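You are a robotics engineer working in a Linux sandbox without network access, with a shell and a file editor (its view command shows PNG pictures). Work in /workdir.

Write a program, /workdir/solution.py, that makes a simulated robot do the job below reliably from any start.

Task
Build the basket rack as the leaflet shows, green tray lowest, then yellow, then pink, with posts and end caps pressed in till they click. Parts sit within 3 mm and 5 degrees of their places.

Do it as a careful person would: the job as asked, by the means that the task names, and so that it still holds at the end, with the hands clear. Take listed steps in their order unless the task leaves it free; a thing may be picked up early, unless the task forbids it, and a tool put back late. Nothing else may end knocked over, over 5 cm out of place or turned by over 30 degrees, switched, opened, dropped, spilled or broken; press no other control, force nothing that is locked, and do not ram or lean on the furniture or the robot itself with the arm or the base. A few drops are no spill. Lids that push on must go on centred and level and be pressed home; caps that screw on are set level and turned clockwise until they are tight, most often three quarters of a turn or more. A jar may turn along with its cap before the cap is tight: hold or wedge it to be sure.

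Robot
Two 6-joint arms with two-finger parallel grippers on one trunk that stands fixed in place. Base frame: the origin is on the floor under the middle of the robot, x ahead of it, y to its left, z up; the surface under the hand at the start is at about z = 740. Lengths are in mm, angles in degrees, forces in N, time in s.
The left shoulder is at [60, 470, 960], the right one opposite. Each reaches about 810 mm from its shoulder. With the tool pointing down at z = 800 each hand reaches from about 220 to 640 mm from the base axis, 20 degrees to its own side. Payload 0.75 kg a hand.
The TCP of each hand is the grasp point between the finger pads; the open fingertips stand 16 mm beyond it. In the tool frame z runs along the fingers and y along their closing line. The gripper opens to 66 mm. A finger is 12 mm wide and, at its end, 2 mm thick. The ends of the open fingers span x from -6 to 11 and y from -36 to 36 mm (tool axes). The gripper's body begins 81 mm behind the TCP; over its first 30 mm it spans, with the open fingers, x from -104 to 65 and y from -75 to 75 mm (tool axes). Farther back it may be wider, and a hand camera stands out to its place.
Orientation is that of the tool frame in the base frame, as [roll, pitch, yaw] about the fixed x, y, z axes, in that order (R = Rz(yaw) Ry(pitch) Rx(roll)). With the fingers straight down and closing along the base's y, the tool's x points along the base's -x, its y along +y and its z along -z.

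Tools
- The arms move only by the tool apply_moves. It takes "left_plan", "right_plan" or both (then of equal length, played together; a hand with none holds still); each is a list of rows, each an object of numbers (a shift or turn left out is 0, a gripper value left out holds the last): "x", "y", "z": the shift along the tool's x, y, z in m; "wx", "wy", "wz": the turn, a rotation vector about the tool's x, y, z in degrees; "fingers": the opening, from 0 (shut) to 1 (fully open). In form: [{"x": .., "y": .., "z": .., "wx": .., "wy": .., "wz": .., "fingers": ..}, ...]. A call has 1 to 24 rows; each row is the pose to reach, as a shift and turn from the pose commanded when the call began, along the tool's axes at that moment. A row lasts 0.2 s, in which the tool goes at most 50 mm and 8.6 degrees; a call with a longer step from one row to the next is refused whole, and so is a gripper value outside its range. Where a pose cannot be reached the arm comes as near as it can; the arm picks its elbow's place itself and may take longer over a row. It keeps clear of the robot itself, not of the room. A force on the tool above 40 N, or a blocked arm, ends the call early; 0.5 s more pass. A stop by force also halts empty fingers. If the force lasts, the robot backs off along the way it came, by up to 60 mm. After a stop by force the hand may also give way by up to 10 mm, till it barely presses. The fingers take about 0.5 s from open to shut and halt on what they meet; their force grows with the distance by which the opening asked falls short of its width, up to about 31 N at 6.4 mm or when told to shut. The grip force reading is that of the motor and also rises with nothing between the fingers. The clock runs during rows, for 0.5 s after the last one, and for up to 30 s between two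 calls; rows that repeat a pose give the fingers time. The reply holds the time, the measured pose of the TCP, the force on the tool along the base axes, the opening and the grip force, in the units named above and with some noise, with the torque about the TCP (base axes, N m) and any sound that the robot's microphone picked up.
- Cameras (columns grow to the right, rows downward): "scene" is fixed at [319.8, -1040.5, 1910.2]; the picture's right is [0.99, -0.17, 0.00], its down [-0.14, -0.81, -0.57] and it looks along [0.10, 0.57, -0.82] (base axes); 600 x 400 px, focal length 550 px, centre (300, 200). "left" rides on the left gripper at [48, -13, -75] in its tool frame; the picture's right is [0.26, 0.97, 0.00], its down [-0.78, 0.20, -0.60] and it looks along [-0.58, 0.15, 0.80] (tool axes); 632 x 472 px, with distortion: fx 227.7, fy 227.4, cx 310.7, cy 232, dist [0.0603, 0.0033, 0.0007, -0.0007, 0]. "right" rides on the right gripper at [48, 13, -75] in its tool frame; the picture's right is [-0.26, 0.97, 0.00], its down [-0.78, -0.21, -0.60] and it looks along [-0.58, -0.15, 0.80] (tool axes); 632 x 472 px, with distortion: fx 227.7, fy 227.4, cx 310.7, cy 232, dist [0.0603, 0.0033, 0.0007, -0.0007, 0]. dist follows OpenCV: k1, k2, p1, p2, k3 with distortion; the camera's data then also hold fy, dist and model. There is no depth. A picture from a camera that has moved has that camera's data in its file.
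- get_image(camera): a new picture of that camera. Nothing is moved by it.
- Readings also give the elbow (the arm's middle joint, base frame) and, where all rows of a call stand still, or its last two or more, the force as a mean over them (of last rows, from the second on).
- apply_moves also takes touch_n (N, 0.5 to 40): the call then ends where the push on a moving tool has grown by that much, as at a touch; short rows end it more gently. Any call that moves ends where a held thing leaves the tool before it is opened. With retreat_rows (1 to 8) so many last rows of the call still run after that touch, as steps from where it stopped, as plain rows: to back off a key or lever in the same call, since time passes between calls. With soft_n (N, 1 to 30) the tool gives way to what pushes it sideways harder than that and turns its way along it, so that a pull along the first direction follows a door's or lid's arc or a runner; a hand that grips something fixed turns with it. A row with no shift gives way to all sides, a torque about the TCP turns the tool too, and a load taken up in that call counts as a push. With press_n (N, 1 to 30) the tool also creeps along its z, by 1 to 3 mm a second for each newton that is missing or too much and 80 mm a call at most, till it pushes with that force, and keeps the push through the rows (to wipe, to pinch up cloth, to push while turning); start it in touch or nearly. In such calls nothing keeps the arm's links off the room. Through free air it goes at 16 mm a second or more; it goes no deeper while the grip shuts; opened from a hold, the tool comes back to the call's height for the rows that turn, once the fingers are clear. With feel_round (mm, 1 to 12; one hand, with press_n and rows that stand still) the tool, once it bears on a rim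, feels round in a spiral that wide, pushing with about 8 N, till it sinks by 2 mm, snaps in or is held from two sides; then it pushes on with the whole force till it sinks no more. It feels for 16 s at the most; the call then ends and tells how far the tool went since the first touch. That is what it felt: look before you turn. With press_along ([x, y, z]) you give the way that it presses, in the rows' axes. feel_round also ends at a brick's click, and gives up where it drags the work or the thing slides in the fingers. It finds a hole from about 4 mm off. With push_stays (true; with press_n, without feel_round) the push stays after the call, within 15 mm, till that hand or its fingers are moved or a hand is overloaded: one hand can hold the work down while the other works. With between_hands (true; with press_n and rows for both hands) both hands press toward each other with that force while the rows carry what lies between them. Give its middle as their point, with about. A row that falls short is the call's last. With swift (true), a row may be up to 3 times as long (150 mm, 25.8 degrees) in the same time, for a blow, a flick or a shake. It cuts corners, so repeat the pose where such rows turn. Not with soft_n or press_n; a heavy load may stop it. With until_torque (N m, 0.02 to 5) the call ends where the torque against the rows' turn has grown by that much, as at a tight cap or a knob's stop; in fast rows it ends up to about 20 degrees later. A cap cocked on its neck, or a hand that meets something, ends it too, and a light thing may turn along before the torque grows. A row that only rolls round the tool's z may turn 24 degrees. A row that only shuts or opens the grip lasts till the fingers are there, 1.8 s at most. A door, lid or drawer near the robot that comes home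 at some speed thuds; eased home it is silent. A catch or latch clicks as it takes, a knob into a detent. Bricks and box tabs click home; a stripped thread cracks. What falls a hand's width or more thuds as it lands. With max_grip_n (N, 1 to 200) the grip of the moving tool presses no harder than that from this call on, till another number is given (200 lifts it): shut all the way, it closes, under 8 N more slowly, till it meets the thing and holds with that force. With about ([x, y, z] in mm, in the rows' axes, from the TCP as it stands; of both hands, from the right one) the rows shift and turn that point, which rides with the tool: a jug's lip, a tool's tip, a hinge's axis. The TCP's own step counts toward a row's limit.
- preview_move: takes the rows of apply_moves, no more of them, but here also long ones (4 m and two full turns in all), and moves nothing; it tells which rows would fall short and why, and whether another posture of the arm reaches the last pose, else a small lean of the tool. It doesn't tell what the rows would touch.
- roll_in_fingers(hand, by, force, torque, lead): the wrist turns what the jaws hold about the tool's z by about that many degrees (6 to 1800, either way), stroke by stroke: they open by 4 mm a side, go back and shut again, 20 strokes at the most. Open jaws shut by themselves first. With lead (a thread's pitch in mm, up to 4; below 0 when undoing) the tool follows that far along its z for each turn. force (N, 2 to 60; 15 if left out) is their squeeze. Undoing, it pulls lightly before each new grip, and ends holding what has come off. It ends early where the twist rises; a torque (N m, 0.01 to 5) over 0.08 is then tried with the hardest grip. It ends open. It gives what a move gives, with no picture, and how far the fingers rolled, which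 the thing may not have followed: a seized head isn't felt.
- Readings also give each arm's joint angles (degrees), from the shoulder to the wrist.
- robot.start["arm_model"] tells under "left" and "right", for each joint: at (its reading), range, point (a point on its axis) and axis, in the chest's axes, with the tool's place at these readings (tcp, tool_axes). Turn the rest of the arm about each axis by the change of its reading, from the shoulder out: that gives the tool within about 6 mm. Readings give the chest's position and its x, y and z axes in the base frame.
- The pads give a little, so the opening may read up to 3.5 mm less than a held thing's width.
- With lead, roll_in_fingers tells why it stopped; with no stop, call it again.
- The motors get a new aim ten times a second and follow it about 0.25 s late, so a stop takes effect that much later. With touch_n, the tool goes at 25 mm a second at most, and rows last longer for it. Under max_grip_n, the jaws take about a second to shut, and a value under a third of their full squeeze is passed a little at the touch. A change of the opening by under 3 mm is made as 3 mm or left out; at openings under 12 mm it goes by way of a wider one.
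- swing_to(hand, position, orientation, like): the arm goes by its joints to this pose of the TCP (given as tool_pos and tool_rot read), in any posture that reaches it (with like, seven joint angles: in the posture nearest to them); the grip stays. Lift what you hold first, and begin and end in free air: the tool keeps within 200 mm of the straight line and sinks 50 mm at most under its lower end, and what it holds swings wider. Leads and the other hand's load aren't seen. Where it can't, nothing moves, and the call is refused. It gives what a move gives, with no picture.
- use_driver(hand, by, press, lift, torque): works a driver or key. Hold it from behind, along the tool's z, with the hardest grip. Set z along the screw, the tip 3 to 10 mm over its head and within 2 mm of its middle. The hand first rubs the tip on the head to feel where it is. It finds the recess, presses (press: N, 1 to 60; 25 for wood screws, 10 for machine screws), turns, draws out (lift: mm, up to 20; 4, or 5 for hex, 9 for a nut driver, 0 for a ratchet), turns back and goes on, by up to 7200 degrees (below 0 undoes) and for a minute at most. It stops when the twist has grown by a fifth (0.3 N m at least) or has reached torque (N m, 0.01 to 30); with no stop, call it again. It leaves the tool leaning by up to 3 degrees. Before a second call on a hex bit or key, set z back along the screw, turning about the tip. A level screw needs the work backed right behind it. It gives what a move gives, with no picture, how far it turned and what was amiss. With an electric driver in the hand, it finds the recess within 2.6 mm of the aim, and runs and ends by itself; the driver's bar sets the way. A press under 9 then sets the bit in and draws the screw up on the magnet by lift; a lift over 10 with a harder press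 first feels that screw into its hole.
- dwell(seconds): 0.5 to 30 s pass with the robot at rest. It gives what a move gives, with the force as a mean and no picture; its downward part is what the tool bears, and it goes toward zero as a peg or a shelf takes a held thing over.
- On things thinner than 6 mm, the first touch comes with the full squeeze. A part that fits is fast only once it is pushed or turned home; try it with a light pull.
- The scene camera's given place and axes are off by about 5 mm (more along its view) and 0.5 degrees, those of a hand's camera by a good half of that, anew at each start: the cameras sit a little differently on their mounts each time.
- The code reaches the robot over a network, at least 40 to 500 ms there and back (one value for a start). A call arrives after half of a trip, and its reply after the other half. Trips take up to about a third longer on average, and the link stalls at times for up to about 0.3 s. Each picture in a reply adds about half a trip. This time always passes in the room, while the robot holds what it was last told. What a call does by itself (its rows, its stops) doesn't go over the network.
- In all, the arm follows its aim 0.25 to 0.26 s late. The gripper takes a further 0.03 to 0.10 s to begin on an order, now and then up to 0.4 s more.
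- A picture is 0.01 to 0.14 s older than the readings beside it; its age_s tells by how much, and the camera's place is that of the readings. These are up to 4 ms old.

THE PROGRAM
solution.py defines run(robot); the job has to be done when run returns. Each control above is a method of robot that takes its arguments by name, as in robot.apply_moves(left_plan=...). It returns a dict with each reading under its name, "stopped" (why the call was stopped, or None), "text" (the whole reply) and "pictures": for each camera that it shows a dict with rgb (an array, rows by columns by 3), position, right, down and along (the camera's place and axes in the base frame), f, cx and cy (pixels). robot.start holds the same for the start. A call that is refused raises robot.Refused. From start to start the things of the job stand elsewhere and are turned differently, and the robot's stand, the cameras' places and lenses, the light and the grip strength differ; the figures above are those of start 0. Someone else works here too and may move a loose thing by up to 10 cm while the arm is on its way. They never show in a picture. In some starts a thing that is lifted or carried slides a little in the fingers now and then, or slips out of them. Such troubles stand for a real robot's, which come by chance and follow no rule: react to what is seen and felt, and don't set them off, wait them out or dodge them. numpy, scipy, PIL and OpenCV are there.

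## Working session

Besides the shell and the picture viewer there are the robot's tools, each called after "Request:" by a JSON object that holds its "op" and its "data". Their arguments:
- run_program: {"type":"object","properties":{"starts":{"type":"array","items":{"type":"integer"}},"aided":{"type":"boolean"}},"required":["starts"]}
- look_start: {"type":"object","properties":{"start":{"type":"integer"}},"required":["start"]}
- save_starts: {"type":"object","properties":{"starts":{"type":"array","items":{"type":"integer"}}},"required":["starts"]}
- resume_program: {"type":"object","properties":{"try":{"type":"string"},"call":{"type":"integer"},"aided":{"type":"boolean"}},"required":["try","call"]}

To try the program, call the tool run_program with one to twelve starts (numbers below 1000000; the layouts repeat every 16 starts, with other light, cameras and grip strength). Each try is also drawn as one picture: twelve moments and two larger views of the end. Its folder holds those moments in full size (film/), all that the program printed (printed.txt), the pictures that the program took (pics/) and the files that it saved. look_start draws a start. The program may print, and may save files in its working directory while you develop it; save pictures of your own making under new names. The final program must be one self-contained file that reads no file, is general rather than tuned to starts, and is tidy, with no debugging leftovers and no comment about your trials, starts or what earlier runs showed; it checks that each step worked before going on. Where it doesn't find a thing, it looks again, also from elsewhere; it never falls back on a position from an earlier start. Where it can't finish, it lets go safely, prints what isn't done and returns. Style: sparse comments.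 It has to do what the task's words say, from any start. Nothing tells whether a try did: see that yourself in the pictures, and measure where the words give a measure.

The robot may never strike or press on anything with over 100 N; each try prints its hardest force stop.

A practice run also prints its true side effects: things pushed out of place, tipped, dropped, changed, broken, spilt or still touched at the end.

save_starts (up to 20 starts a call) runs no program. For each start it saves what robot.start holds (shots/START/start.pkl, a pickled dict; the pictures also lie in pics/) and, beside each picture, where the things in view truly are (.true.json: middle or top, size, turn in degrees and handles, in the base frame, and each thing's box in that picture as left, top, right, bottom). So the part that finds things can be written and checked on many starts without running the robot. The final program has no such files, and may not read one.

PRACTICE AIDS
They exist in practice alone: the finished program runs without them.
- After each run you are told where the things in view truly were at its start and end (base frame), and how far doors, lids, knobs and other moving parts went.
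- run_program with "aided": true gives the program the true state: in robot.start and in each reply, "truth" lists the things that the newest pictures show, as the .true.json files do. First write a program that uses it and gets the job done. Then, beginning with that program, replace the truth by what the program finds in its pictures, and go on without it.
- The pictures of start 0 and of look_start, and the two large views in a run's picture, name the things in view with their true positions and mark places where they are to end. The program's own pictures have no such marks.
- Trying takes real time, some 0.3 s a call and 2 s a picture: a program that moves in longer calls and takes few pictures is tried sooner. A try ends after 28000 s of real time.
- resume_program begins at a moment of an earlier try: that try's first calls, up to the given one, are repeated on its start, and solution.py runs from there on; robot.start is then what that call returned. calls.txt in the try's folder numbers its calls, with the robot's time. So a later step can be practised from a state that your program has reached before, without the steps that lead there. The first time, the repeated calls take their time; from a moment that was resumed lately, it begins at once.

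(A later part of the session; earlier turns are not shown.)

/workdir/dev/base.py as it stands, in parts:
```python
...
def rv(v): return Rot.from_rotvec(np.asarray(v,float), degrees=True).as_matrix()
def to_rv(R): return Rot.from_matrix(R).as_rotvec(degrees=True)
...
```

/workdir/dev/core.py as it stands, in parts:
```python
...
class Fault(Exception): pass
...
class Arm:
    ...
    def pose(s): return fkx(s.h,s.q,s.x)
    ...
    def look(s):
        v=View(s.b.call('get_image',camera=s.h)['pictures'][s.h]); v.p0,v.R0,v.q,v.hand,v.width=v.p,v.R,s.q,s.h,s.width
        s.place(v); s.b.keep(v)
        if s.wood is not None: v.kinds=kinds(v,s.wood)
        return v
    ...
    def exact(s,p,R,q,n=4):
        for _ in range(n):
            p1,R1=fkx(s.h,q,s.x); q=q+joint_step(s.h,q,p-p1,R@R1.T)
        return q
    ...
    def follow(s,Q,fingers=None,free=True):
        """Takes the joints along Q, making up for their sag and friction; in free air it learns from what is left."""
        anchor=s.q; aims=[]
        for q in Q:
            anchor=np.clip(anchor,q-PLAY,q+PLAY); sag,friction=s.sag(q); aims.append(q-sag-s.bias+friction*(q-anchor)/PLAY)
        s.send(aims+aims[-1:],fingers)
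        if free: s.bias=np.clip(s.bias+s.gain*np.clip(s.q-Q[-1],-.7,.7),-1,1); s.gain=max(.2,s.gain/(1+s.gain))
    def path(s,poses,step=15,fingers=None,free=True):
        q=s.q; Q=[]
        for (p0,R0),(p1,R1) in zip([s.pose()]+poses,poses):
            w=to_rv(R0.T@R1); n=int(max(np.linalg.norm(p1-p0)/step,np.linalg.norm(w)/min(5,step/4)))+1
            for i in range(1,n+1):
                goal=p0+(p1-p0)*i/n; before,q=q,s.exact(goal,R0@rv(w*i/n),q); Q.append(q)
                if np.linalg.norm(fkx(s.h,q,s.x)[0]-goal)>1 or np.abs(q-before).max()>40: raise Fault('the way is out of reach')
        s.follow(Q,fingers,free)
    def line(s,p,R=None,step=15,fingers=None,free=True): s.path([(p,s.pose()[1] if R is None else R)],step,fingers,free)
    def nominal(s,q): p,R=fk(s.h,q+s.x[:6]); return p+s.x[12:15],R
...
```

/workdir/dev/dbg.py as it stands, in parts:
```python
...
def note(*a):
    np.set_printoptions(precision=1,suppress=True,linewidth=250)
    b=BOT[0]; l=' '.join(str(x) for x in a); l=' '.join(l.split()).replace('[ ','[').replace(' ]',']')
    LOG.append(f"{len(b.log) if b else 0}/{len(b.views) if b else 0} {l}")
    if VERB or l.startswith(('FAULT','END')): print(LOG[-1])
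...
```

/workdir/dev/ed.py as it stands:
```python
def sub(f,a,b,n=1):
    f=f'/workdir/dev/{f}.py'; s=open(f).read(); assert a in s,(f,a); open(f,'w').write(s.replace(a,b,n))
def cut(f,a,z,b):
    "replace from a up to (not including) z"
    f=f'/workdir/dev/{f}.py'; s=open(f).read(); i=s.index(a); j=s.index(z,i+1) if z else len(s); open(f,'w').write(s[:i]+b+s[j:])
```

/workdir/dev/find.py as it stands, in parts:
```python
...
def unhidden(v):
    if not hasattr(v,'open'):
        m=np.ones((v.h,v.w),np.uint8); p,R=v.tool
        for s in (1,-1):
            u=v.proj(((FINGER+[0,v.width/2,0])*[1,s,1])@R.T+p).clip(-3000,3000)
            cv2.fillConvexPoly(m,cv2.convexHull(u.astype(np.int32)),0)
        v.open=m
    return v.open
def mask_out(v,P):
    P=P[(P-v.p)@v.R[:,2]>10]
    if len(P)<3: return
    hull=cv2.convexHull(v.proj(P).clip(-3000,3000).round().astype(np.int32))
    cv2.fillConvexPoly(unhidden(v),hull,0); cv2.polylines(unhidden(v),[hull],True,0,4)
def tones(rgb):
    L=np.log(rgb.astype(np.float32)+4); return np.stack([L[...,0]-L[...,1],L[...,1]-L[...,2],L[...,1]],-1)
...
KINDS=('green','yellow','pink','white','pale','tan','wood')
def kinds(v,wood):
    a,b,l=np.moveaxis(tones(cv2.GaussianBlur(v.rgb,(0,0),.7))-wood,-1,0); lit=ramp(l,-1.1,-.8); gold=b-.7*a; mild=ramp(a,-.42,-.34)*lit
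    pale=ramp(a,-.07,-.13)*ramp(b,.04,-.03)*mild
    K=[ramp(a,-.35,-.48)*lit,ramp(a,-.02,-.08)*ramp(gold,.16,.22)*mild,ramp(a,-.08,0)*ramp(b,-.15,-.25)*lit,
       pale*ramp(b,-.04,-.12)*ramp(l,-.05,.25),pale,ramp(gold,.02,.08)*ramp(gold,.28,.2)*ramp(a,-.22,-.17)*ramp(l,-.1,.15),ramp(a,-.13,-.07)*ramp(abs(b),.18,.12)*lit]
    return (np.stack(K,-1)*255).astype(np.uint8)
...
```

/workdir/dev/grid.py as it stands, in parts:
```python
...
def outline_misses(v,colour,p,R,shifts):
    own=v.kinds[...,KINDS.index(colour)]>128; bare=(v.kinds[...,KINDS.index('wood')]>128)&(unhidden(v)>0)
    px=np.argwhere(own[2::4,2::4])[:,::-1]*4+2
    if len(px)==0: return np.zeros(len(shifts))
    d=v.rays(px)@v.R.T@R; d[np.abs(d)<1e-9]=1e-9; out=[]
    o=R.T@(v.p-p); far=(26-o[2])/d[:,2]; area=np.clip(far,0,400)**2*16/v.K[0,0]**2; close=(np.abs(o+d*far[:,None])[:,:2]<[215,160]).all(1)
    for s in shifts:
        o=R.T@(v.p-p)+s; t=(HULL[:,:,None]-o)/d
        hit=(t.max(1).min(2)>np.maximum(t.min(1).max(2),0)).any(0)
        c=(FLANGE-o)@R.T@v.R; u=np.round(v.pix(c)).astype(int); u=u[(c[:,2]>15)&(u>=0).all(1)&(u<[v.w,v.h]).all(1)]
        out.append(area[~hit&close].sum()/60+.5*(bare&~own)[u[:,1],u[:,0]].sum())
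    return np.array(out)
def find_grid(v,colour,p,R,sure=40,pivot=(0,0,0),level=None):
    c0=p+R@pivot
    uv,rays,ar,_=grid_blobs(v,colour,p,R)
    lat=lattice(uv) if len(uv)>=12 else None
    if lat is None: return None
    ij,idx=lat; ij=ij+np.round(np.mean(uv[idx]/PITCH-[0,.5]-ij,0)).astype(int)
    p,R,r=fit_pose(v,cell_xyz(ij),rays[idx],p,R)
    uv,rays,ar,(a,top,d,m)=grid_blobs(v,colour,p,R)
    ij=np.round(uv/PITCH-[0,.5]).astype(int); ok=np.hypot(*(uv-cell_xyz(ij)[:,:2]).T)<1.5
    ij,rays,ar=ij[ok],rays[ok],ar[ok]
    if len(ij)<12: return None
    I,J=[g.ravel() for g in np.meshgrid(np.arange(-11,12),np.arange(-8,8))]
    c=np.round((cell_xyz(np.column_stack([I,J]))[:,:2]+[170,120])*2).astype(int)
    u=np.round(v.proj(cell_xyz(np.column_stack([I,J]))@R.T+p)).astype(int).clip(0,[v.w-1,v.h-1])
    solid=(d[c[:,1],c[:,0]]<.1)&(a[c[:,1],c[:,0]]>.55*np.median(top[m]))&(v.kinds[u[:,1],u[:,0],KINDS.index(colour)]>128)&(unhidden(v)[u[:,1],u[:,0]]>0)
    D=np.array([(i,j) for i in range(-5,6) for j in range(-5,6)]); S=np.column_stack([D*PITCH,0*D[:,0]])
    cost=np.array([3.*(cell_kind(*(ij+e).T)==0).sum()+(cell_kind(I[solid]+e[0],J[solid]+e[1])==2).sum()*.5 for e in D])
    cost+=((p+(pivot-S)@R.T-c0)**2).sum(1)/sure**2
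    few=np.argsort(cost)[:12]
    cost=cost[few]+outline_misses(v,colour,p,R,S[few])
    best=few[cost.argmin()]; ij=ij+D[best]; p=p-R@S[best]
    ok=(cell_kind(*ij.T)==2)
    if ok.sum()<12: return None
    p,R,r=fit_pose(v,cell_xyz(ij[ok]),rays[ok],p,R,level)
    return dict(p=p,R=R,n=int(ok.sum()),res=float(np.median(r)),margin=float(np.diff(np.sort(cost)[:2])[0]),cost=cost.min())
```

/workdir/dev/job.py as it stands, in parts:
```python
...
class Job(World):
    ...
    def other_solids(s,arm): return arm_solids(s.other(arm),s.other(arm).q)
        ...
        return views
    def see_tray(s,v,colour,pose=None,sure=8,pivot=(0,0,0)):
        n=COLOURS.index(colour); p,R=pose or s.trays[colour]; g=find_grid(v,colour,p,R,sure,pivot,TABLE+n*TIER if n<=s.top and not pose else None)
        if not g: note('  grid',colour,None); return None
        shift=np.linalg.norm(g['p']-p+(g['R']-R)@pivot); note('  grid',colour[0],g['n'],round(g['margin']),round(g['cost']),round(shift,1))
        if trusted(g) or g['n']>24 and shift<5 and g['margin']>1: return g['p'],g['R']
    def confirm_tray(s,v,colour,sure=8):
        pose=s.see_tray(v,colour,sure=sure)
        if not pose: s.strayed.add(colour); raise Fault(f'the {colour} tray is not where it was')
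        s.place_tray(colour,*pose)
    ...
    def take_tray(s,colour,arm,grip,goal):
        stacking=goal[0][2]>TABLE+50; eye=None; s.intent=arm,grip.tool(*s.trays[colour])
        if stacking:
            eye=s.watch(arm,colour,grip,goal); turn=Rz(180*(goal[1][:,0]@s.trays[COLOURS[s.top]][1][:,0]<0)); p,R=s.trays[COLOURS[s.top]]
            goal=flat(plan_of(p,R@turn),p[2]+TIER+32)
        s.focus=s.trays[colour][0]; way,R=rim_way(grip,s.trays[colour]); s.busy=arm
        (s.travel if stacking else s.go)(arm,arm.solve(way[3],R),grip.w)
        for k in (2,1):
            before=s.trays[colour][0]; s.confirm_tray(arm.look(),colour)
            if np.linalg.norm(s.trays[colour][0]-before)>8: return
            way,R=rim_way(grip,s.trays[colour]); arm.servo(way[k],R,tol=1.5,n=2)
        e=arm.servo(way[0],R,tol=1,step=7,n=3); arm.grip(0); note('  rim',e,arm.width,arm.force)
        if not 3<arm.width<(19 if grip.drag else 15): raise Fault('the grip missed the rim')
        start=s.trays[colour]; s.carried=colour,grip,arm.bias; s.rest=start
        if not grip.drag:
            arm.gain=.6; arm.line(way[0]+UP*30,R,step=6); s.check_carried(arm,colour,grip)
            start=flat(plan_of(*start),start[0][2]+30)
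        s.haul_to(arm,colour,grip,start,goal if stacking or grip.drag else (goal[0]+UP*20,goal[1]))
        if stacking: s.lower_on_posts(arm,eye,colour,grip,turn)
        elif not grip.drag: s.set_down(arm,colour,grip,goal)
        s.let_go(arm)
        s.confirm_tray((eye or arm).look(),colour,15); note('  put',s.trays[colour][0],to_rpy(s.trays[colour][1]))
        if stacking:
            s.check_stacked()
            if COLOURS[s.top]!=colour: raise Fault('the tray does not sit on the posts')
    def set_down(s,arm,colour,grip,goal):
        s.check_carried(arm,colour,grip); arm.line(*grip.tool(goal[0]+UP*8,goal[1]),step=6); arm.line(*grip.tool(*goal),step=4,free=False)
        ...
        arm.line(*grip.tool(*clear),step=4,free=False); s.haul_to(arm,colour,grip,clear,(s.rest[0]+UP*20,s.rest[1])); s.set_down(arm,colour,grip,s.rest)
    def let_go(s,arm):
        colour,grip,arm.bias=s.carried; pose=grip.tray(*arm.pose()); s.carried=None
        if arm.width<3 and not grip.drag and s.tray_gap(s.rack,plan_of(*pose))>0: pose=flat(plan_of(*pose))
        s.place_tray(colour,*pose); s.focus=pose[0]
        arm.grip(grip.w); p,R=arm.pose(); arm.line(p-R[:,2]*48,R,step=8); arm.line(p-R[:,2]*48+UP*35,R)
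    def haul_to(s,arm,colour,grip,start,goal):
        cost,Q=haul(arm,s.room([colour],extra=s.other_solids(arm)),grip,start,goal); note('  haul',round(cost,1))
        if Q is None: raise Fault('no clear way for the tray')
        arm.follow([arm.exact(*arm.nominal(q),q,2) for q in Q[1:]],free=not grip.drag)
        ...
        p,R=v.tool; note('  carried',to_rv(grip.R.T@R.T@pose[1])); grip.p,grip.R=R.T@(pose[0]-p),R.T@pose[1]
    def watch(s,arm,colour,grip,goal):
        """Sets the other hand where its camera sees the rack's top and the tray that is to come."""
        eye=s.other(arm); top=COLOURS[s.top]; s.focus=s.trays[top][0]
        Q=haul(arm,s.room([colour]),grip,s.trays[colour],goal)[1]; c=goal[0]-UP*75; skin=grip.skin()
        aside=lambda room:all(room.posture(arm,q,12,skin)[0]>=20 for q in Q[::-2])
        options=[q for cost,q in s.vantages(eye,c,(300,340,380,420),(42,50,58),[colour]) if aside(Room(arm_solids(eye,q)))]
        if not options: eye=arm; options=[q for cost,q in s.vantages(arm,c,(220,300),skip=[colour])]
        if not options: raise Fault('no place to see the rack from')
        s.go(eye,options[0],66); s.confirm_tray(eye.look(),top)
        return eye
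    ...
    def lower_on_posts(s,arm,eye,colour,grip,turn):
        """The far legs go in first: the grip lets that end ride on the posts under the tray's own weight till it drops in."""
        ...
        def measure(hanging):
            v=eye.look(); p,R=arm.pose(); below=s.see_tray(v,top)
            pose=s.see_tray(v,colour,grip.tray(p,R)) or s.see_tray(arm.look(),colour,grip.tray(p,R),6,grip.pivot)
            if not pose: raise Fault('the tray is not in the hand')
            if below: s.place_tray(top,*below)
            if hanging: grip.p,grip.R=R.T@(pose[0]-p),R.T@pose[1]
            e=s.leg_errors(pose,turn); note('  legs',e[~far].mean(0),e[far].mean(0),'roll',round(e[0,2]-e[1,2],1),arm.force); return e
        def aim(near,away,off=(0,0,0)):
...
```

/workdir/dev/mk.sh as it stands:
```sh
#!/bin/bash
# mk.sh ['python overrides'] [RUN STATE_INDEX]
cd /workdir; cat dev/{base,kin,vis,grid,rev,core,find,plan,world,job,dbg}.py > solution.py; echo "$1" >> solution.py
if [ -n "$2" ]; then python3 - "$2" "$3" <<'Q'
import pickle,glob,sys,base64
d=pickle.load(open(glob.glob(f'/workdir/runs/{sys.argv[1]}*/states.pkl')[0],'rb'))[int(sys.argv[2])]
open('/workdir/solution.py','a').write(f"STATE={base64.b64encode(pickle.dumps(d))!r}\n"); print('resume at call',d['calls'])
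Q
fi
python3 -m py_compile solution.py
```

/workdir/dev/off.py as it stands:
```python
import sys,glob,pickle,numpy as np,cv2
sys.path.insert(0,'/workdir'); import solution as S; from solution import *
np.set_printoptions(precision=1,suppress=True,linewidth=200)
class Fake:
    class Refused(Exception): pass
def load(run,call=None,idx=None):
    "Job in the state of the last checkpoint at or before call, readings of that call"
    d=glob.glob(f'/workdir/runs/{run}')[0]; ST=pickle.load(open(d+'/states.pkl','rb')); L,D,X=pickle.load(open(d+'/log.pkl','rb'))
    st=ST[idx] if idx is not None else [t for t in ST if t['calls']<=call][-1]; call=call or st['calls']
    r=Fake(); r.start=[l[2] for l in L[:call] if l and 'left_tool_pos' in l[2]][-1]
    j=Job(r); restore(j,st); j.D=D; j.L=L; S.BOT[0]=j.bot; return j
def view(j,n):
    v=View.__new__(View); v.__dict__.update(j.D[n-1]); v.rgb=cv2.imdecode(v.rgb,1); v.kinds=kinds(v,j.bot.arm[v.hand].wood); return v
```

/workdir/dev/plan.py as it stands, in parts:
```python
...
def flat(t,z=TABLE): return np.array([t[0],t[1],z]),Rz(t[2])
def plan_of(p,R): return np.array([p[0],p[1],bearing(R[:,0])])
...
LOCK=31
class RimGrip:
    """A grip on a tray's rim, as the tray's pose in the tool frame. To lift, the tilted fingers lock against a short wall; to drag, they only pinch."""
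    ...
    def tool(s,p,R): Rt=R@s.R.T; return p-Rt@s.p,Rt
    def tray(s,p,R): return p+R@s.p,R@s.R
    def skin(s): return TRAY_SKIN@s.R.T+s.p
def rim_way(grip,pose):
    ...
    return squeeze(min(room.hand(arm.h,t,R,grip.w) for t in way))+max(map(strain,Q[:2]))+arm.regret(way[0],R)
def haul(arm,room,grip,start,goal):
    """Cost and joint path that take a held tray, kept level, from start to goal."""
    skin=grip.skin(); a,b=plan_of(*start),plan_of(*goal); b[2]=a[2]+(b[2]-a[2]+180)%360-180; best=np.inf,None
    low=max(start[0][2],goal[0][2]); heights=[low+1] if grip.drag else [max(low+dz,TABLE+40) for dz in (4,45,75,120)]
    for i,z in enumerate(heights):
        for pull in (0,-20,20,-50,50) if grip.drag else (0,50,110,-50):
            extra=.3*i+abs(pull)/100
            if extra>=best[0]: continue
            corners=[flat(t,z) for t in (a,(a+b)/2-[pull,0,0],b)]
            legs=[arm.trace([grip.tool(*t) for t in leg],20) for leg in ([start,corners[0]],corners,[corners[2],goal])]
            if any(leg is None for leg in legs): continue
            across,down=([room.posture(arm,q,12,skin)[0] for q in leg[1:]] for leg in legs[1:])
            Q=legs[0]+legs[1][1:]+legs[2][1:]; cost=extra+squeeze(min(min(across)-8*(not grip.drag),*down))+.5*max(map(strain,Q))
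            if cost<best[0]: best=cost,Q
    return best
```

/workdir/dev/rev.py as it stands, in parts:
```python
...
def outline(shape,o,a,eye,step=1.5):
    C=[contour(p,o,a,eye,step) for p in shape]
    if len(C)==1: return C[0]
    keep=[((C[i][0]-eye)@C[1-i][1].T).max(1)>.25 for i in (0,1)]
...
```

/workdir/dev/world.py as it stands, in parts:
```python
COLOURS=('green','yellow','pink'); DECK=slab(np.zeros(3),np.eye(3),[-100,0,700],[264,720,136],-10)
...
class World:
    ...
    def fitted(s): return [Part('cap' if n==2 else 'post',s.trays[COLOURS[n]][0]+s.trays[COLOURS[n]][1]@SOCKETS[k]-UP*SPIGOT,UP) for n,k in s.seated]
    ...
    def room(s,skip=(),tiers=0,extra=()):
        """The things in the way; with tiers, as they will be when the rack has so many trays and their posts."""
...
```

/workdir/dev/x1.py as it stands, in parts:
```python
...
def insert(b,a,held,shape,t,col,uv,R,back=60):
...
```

View /workdir/v/b.png

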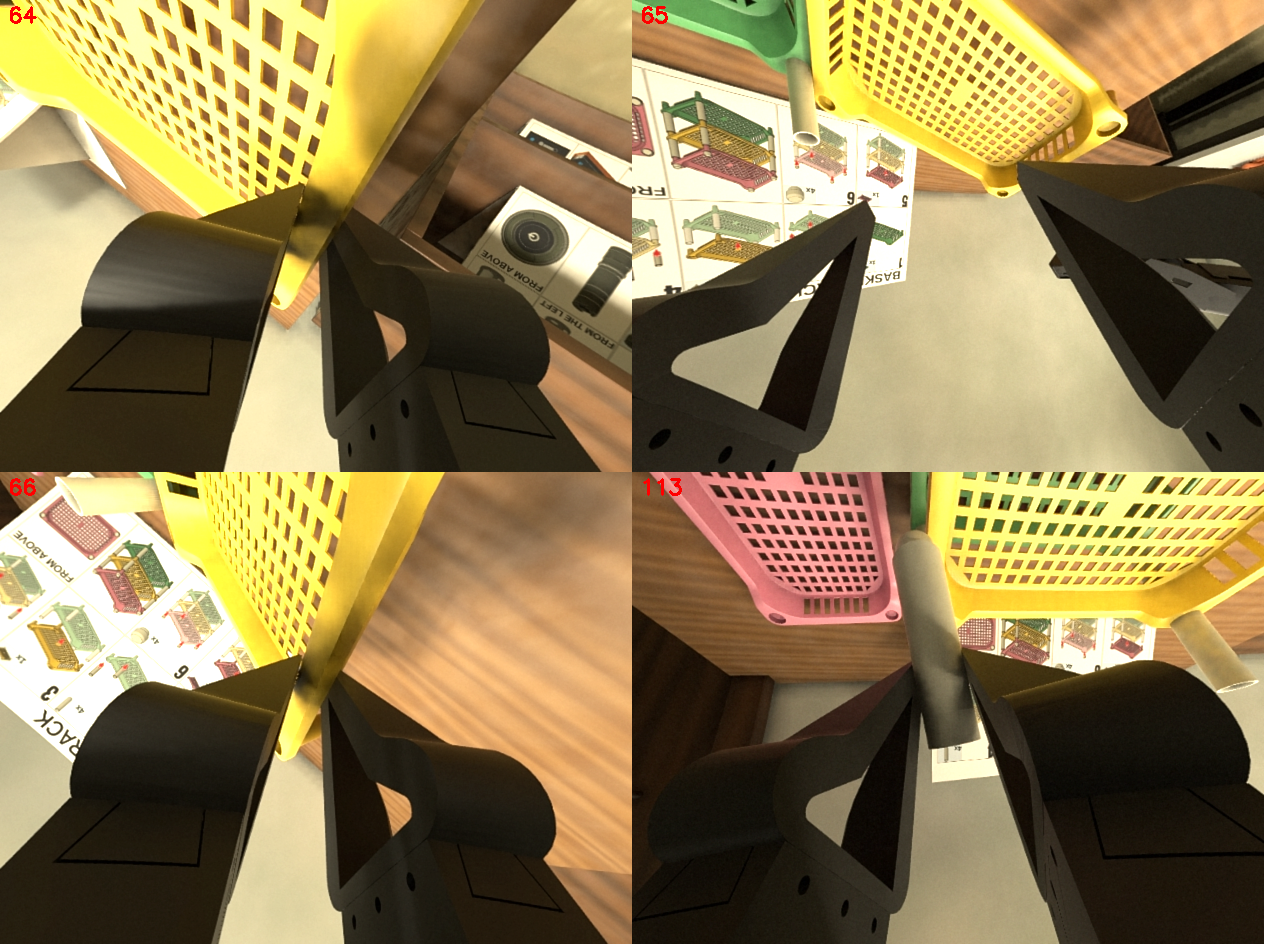

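View /workdir/v/a.png

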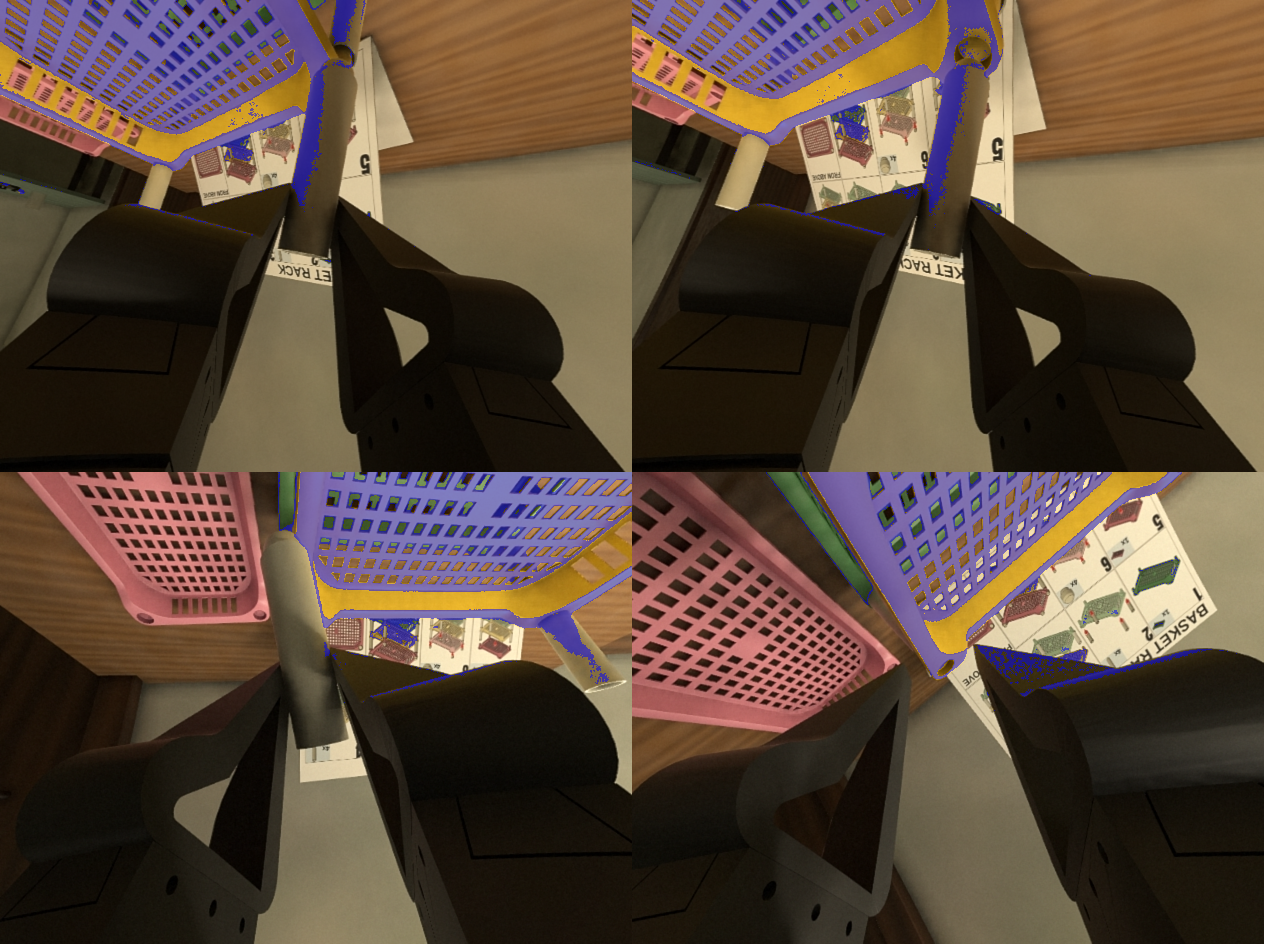

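```bash
cd /workdir && cat > /tmp/a.py <<'E'
import sys; sys.path.insert(0,'dev')
from off import *
j=load('032_start18',246); grip=RimGrip(0,20,LOCK)
for n in (63,64,66,67):
    v=view(j,n); best=None
    for side in (0,180):
      for lean in (20,-20,35,-35):
        grip=RimGrip(side,lean,LOCK); p,R=grip.tray(*v.tool); c=p+R@grip.pivot
        if R[2,2]<.99: continue
        for droop in (0,8,16,24,32):
            Rd=R@rv([0,-droop*np.sign(grip.pivot[0]),0]); g=find_grid(v,'yellow',c-Rd@grip.pivot,Rd,8,grip.pivot)
            if g and side==0: print(n,lean,droop,g['n'],round(g['margin']),round(g['cost']),to_rv(R.T@g['R']),R.T@(g['p']+g['R']@grip.pivot-c))
v=view(j,113); T=tones(cv2.GaussianBlur(v.rgb,(0,0),.7))-j.bot.arm[v.hand].wood
np.set_printoptions(precision=2)
for name,(x,y) in dict(floor=(400,62),wall=(450,130),rim=(450,145),post=(565,165),leaf=(385,160),leaf2=(375,155)).items(): a,b,l=T[y,x]; print(name,T[y,x],round(b-.7*a,2))
j=load('032_start21',251); v=view(j,66); T=tones(cv2.GaussianBlur(v.rgb,(0,0),.7))-j.bot.arm[v.hand].wood
for name,(x,y) in dict(floor=(285,85),wall=(230,125),rim=(230,135),post=(312,120),post2=(305,170),leaf=(240,150),leaf2=(235,145)).items(): a,b,l=T[y,x]; print(name,T[y,x],round(b-.7*a,2))
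E
python3 /tmp/a.py
```

```text
63 20 0 40 1 57 [ 2.2 -0.1 42.9] [-26.8  30.9  -2.5]
63 20 8 84 20 43 [-0.2  0.2 -0.3] [-24.6 -18.5 -37.5]
63 20 16 51 4 52 [-0.3  0.1 -0.2] [-24.7 -18.4 -37.4]
64 20 0 73 13 4 [-0.4 -0.8  0.1] [-0.9 -0.9  0.4]
64 20 8 60 10 6 [-0.4 -0.9  0.1] [-0.9 -0.8  0.7]
66 20 16 19 1 45 [ -9.7 -23.9  43.9] [-3.5 16.3 16.7]
66 20 24 75 10 8 [ -1.6 -25.2   1. ] [ -9.1   0.2 -11.1]
66 20 32 27 1 26 [ -2.  -25.7   1.2] [ 2.4  0.9 -5.1]
67 20 0 33 2 58 [ 0.2 -4.3 42.9] [-6.2 33.9 16.3]
67 20 8 73 12 7 [-0.2 -4.2 -0.3] [-6.9 -0.6 -9.6]
floor [-0.19  0.56  0.19] 0.69
wall [-0.02  1.03  0.36] 1.04
rim [-0.19  0.28  0.54] 0.41
post [-0.08  0.22  0.04] 0.27
leaf [-0.15 -0.05  0.08] 0.06
leaf2 [-0.2 -0.2  0.6] -0.06
floor [-0.01  1.03  0.07] 1.04
wall [-0.04  0.98  0.34] 1.01
rim [-0.17  0.38  0.59] 0.5
post [-0.1   0.18 -0.36] 0.25
post2 [-0.09  0.21 -0.54] 0.27
leaf [-0.08  0.39 -0.35] 0.45
leaf2 [-0.18  0.24 -0.45] 0.36
```

```bash
cd /workdir && grep -h " carried " runs/02[4-9]*/notes.txt runs/03*/notes.txt | sed -E 's/.*\[(.*)\]/\1/' | awk '{printf "%.0f ", sqrt($1*$1+$2*$2+$3*$3)}'; echo; grep -h " rim " runs/02[4-9]*/notes.txt runs/03*/notes.txt | sed -E 's/.*\] ([0-9.]+) \[.*/\1/' | sort -n | awk '{printf "%.0f ", $1}'; echo; awk -F/ '($1>=56 && $1<=75)' runs/032_start18/notes.txt | cut -c1-150; python3 - <<'E'
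import pickle
L=pickle.load(open('runs/032_start18/log.pkl','rb'))[0]
for i in range(242,252): r=L[i][2]; print(i+1,L[i][0],r['time_s'],r['left_gripper_width'],r['left_tool_pos'],r['left_force'],r['left_torque'])
E
```

```text
1 1 0 1 0 1 0 0 2 0 1 0 0 0 0 0 0 1 0 1 1 0 1 1 0 2 1 0 1 1 1 1 0 1 1 2 0 1 0 5 1 0 1 1 1 1 0 2 1 1 1 1 1 0 1 1 2 0 1 1 1 0 0 5 2 0 1 1 0 1 4 0 0 0 2 1 2 2 1 
0 0 8 8 8 8 8 9 9 9 9 9 9 9 9 9 9 9 9 9 9 9 9 9 9 9 9 9 9 9 9 9 9 9 9 9 9 9 9 9 9 9 9 9 9 9 9 9 9 9 9 9 9 9 9 9 9 9 9 9 9 9 9 9 9 9 9 9 9 9 9 11 11 13 13 13 13 13 13 13 13 13 13 13 13 13 13 13 13 13 13 13 13 13 13 13 14 14 14 14 14 14 14 14 14 14 14 14 14 14 14 14 14 14 14 14 14 14 14 14 14 14 14 14 14 14 14 14 14 15 15 16 16 16 16 16 16 16 16 16 16 16 16 16 16 16 16 16 
57/23 part [-0.2 -0.1 0.1] 0.81
59/24 part [-0.1 -0.2 0.4] 0.84
64/24 grip [-0.5 0.2 0.8] 20.4 6.0
66/25 held [0.2 0.3 -0.2] 0.5 0.95 0.98
69/26 held [0.1 0. -0.2] 0.0 0.98 0.98
69/26 TEXT stopped in row 5 (right hand): the held thing left the tool; the commanded pose is now the measured one
71/26 FAULT stopped in row 5 (right hand): the held thing left the tool; the commanded pose is now the measured one
243 apply_moves 390.0 31.5 [598.2, 419.5, 775.1] [-3.3, 0.4, 1.8] [0.02, 0.02, -0.06]
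244 apply_moves 391.2 8.7 [598.7, 419.2, 774.7] [3.0, -0.7, -0.7] [-0.1, 0.0, -0.03]
245 apply_moves 393.2 8.7 [596.2, 420.2, 802.0] [3.7, 0.2, -4.0] [0.19, -0.1, 0.0]Traceback (most recent call last):
  File "<stdin>", line 3, in <module>
KeyError: 'time_s'
```

```bash
cd /workdir && python3 - <<'E'
import sys; sys.path.insert(0,'dev')
from ed import *
sub('grid',"""    own=v.kinds[...,KINDS.index(colour)]>128; bare=(v.kinds[...,KINDS.index('wood')]>128)&(unhidden(v)>0)
""","""    own,bare=((v.kinds[...,KINDS.index(kind)]>128)&(unhidden(v)>0) for kind in (colour,'wood'))
    own=cv2.morphologyEx(own.astype(np.uint8),cv2.MORPH_OPEN,np.ones((3,3)))>0
""")
sub('grid',"""    cost+=((p+(pivot-S)@R.T-c0)**2).sum(1)/sure**2
""","""    moved=np.linalg.norm(p+(pivot-S)@R.T-c0,axis=1); cost+=np.minimum((moved/sure)**2,14+(moved/40)**2)
""")
sub('job',"""    def see_tray(s,v,colour,pose=None,sure=8,pivot=(0,0,0)):
        n=""","""    def see_tray(s,v,colour,pose=None,sure=4,pivot=(0,0,0)):
        for part in s.fitted():
            if part.o[2]>s.trays[COLOURS[s.top]][0][2]: mask_out(v,outline(part.shape,part.o,UP,v.p)[0])
        n=""")
sub('job',"def confirm_tray(s,v,colour,sure=8)","def confirm_tray(s,v,colour,sure=4)")
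sub('job',"s.confirm_tray((eye or arm).look(),colour,15)","s.confirm_tray((eye or arm).look(),colour,15 if grip.drag else 6)")
sub('job',"pose=s.see_tray(v,colour,grip.tray(p,R)) or","pose=s.see_tray(v,colour,grip.tray(p,R),7) or")
sub('job',"            if hanging: grip.p,grip.R=R.T@(pose[0]-p),R.T@pose[1]\n","            if hanging: grip.adjust((p,R),pose)\n")
sub('plan',"""    def skin(s): return""","""    def adjust(s,tool,tray):
        p,R=tool
        if np.linalg.norm(to_rv(s.R.T@R.T@tray[1]))>9: raise Fault('the tray has slid in the fingers')
        s.p,s.R=R.T@(tray[0]-p),R.T@tray[1]
    def skin(s): return""")
sub('plan',"def haul(arm,room,grip,start,goal):","def haul(arm,room,grip,start,goal,lifts=(25,4,60,120)):")
sub('plan',"for dz in (4,45,75,120)]","for dz in lifts]")
cut('job',"    def set_down(s","    def let_go","""    def set_down(s,arm,grip,goal):
        arm.line(*grip.tool(goal[0]+UP*8,goal[1]),step=6); arm.line(*grip.tool(*goal),step=4,free=False)
    def put_back(s,arm):
        \"\"\"Takes the tray back to where it lay, as high as may be, since its far end may hang low.\"\"\"
        colour,grip,_=s.carried; p,R=grip.tray(*arm.pose()); now=flat(plan_of(p,R),p[2])
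        lifts=(120,80,45,10) if np.hypot(*(p-s.rest[0])[:2])>25 else (4,)
        arm.follow(s.plan_haul(arm,colour,grip,now,(s.rest[0]+UP*20,s.rest[1]),lifts),free=False); s.set_down(arm,grip,s.rest)
""")
cut('job',"    def haul_to(s","    def watch","""    def plan_haul(s,arm,colour,grip,*course):
        cost,Q=haul(arm,s.room([colour],extra=s.other_solids(arm)),grip,*course); note('  haul',round(cost,1))
        if Q is None: raise Fault('no clear way for the tray')
        return [arm.exact(*arm.nominal(q),q,2) for q in Q[1:]]
    def check_carried(s,arm,colour,grip):
        v=arm.look(); p,R=grip.tray(*v.tool); c=p+R@grip.pivot
        for droop in (0,8,16,24):
            Rd=R@rv([0,-droop*np.sign(grip.pivot[0]),0]); pose=s.see_tray(v,colour,(c-Rd@grip.pivot,Rd),4,grip.pivot)
            if pose: note('  carried',to_rv(R.T@pose[1])); return grip.adjust(v.tool,pose)
        raise Fault('the tray is not in the hand')
    def carry(s,arm,colour,grip,goal):
        \"\"\"Lifts the gripped tray and takes it to the goal in stages, looking between them that it still sits well in the fingers.\"\"\"
        arm.gain=.6; p,R=grip.tool(*s.rest); arm.line(p+UP*30,R,step=6); s.check_carried(arm,colour,grip)
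        Q=s.plan_haul(arm,colour,grip,(s.rest[0]+UP*30,s.rest[1]),goal)
        for stage in np.array_split(Q,len(Q)//7+1): arm.follow(stage); s.check_carried(arm,colour,grip)
""")
cut('job',"        start=s.trays[colour]; s.carried=","        s.let_go(arm)\n        s.confirm","""        s.rest=s.trays[colour]; s.carried=colour,grip,arm.bias
        if grip.drag: arm.follow(s.plan_haul(arm,colour,grip,s.rest,goal),free=False)
        elif stacking: s.carry(arm,colour,grip,goal); s.lower_on_posts(arm,eye,colour,grip,turn)
        else: s.carry(arm,colour,grip,(goal[0]+UP*20,goal[1])); s.set_down(arm,grip,goal)
""")
sub('job',"arm.gain=.6; p,R=grip.tool(*s.rest); arm.line(p+UP*30,R,step=6)","arm.gain=.6; s.rest=flat(plan_of(*s.rest),s.rest[0][2]); p,R=grip.tool(*s.rest); arm.line(p+UP*30,R,step=6)")
E
dev/mk.sh 'MAXF=12'; cat > /tmp/a.py <<'E'
import sys; sys.path.insert(0,'dev')
from off import *
S.VERB=1
for r,c,n in (('032_start21',251,66),('032_start21',264,71),('032_start21',266,72),('032_start18',419,113),('032_start18',428,117),('032_start18',445,125),('030_start14',180,48),('031_start19',60,24),('031_start19',70,28)):
    j=load(r,c); v=view(j,n); h=j.held
    if not h and '032' in r: L=[l for l in j.L[:c] if 'left_tool_pos' in l[2]]
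    if h: p,R=v.tool; mask_out(v,outline(h.shape,p+R@h.o,R@h.a,v.p)[0])
    print(r,n,bool(h),j.see_tray(v,'yellow') is not None)
E
python3 /tmp/a.py
```

```text
251/0 grid y 97 11 15 0.6
032_start21 66 True True
251/0 grid y 46 8 8 1.0
032_start21 71 True True
251/0 grid y 50 9 6 0.6
032_start21 72 True True
419/0 grid y 89 12 12 1.1
032_start18 113 True True
428/0 grid y 87 10 14 0.6
032_start18 117 True True
445/0 grid y 90 6 15 0.7
032_start18 125 True True
176/0 grid y 75 3 36 73.3
030_start14 48 False False
57/0 grid y 20 2 26 2.4
031_start19 24 False False
61/0 grid y 79 1 42 63.7
031_start19 28 False False
```

```bash
cd /workdir && ls runs/032_start19 | head -20; sed -n '60,64p' runs/032_start19/calls.txt | cut -c1-200; grep -c -i thud runs/032_start19/calls.txt; du -sh runs; df -h /workdir | tail -1; cat dev/t5.py
```

```text
calls.txt
film
film.png
log.pkl
moves.pkl
notes.txt
pics
printed.txt
solution.py
states.pkl
60 115.5 s get_image
61 117.0 s apply_moves
62 118.1 s apply_moves
63 119.8 s apply_moves
64 121.0 s apply_moves
0
5.8G	runs
/dev/vda        252G  7.3G   74G   9% /
import sys; sys.path.insert(0,'/workdir/dev')
from off import *
import time
def world(n):
    r=Fake(); r.start=pickle.load(open(f"/workdir/runs/{'012' if n<8 else '013'}_start{n}/log.pkl",'rb'))[0][0][2]
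    j=Job(r); restore(j,pickle.load(open(f'/workdir/dev/w{n}.pkl','rb'))); return j
def draw(w):
    im=np.full((800,1300,3),235,np.uint8); px=lambda P:np.round(np.column_stack([500-P[:,1],1000-P[:,0]])).astype(np.int32)
    def poly(t,half,col,th=2): cv2.polylines(im,[px(np.array([[-1,-1],[1,-1],[1,1],[-1,1]])*half@Rz(t[2])[:2,:2].T+t[:2])],True,col,th)
    for c,col in zip(COLOURS,((0,160,0),(220,180,0),(230,80,160))): poly(plan_of(*w.trays[c]),(140,88),col,4)
    for t in w.holders: poly(t,(100,17),(150,100,50))
    poly(w.leaflet+np.r_[Rz(w.leaflet[2])[:2,0]*100,0],(100,210),(90,90,90)); n,r,l=w.edges; poly(np.array([n+350,(r+l)/2,0]),(350,(l-r)/2),(0,0,0))
    if w.site is not None: poly(w.site,(140,88),(0,0,255),1)
    for p in w.loose:
        a=px(np.array([p.o+p.a*8,p.o+p.a*(p.long-8)])); cv2.line(im,a[0].tolist(),a[1].tolist(),(0,0,200) if p.kind=='cap' else (60,60,60),20); cv2.circle(im,a[0].tolist(),5,(255,0,0),-1)
    return im
def play(s,w=None):
    w=w or world(s); out=[]; t0=time.time(); I=lambda c:'%d,%d'%tuple(c[:2])
    for step in range(24):
        m=w.next_move()
        if not m: break
        if m[0]=='take_tray':
            _,c,arm,grip,goal=m; drag=grip.drag; out.append(f"{c[0].upper()}{arm.h[0]}{'D' if drag else ''}>{I(goal[0])}")
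            if goal[0][2]>TABLE+50: w.top+=1; w.trays[c]=flat(plan_of(*w.trays[COLOURS[w.top-1]]),TABLE+TIER*w.top)
            else: w.trays[c]=goal
        else:
            _,arm,part,g,k=m; held=held_as(part,g); w.loose.remove(part); tag=f"{arm.h[0]}{part.kind[0] if part.a[2]>.7 else 'L'}{g['lean']}{'f'*g['flip']}"+(f"[{g['gap']:.0f}]" if g['gap']<4 else '')
            if m[0]=='relay': p=w.plan_lay(arm,held,k)[1][2]; w.loose.append(p); out.append(f"R{tag}({I(part.c)}>{I(p.c)})")
            else:
                c,(k,R,q)=w.plan_socket(arm,held,[k],w.room()); w.seated.add((w.top,k)); out.append(tag+(f':{c:.1f}' if c>1.5 else ''))
                if not route(arm,w.room(),g['q'],q,21,skin_of(held.kind,held.o,held.a)): out.append('NOROUTE')
    print(s,'OK' if len(w.seated)==12 else 'FAIL',round(time.time()-t0),*out,flush=True); return w
if __name__=='__main__':
    for s in map(int,sys.argv[1:]): play(s)
```

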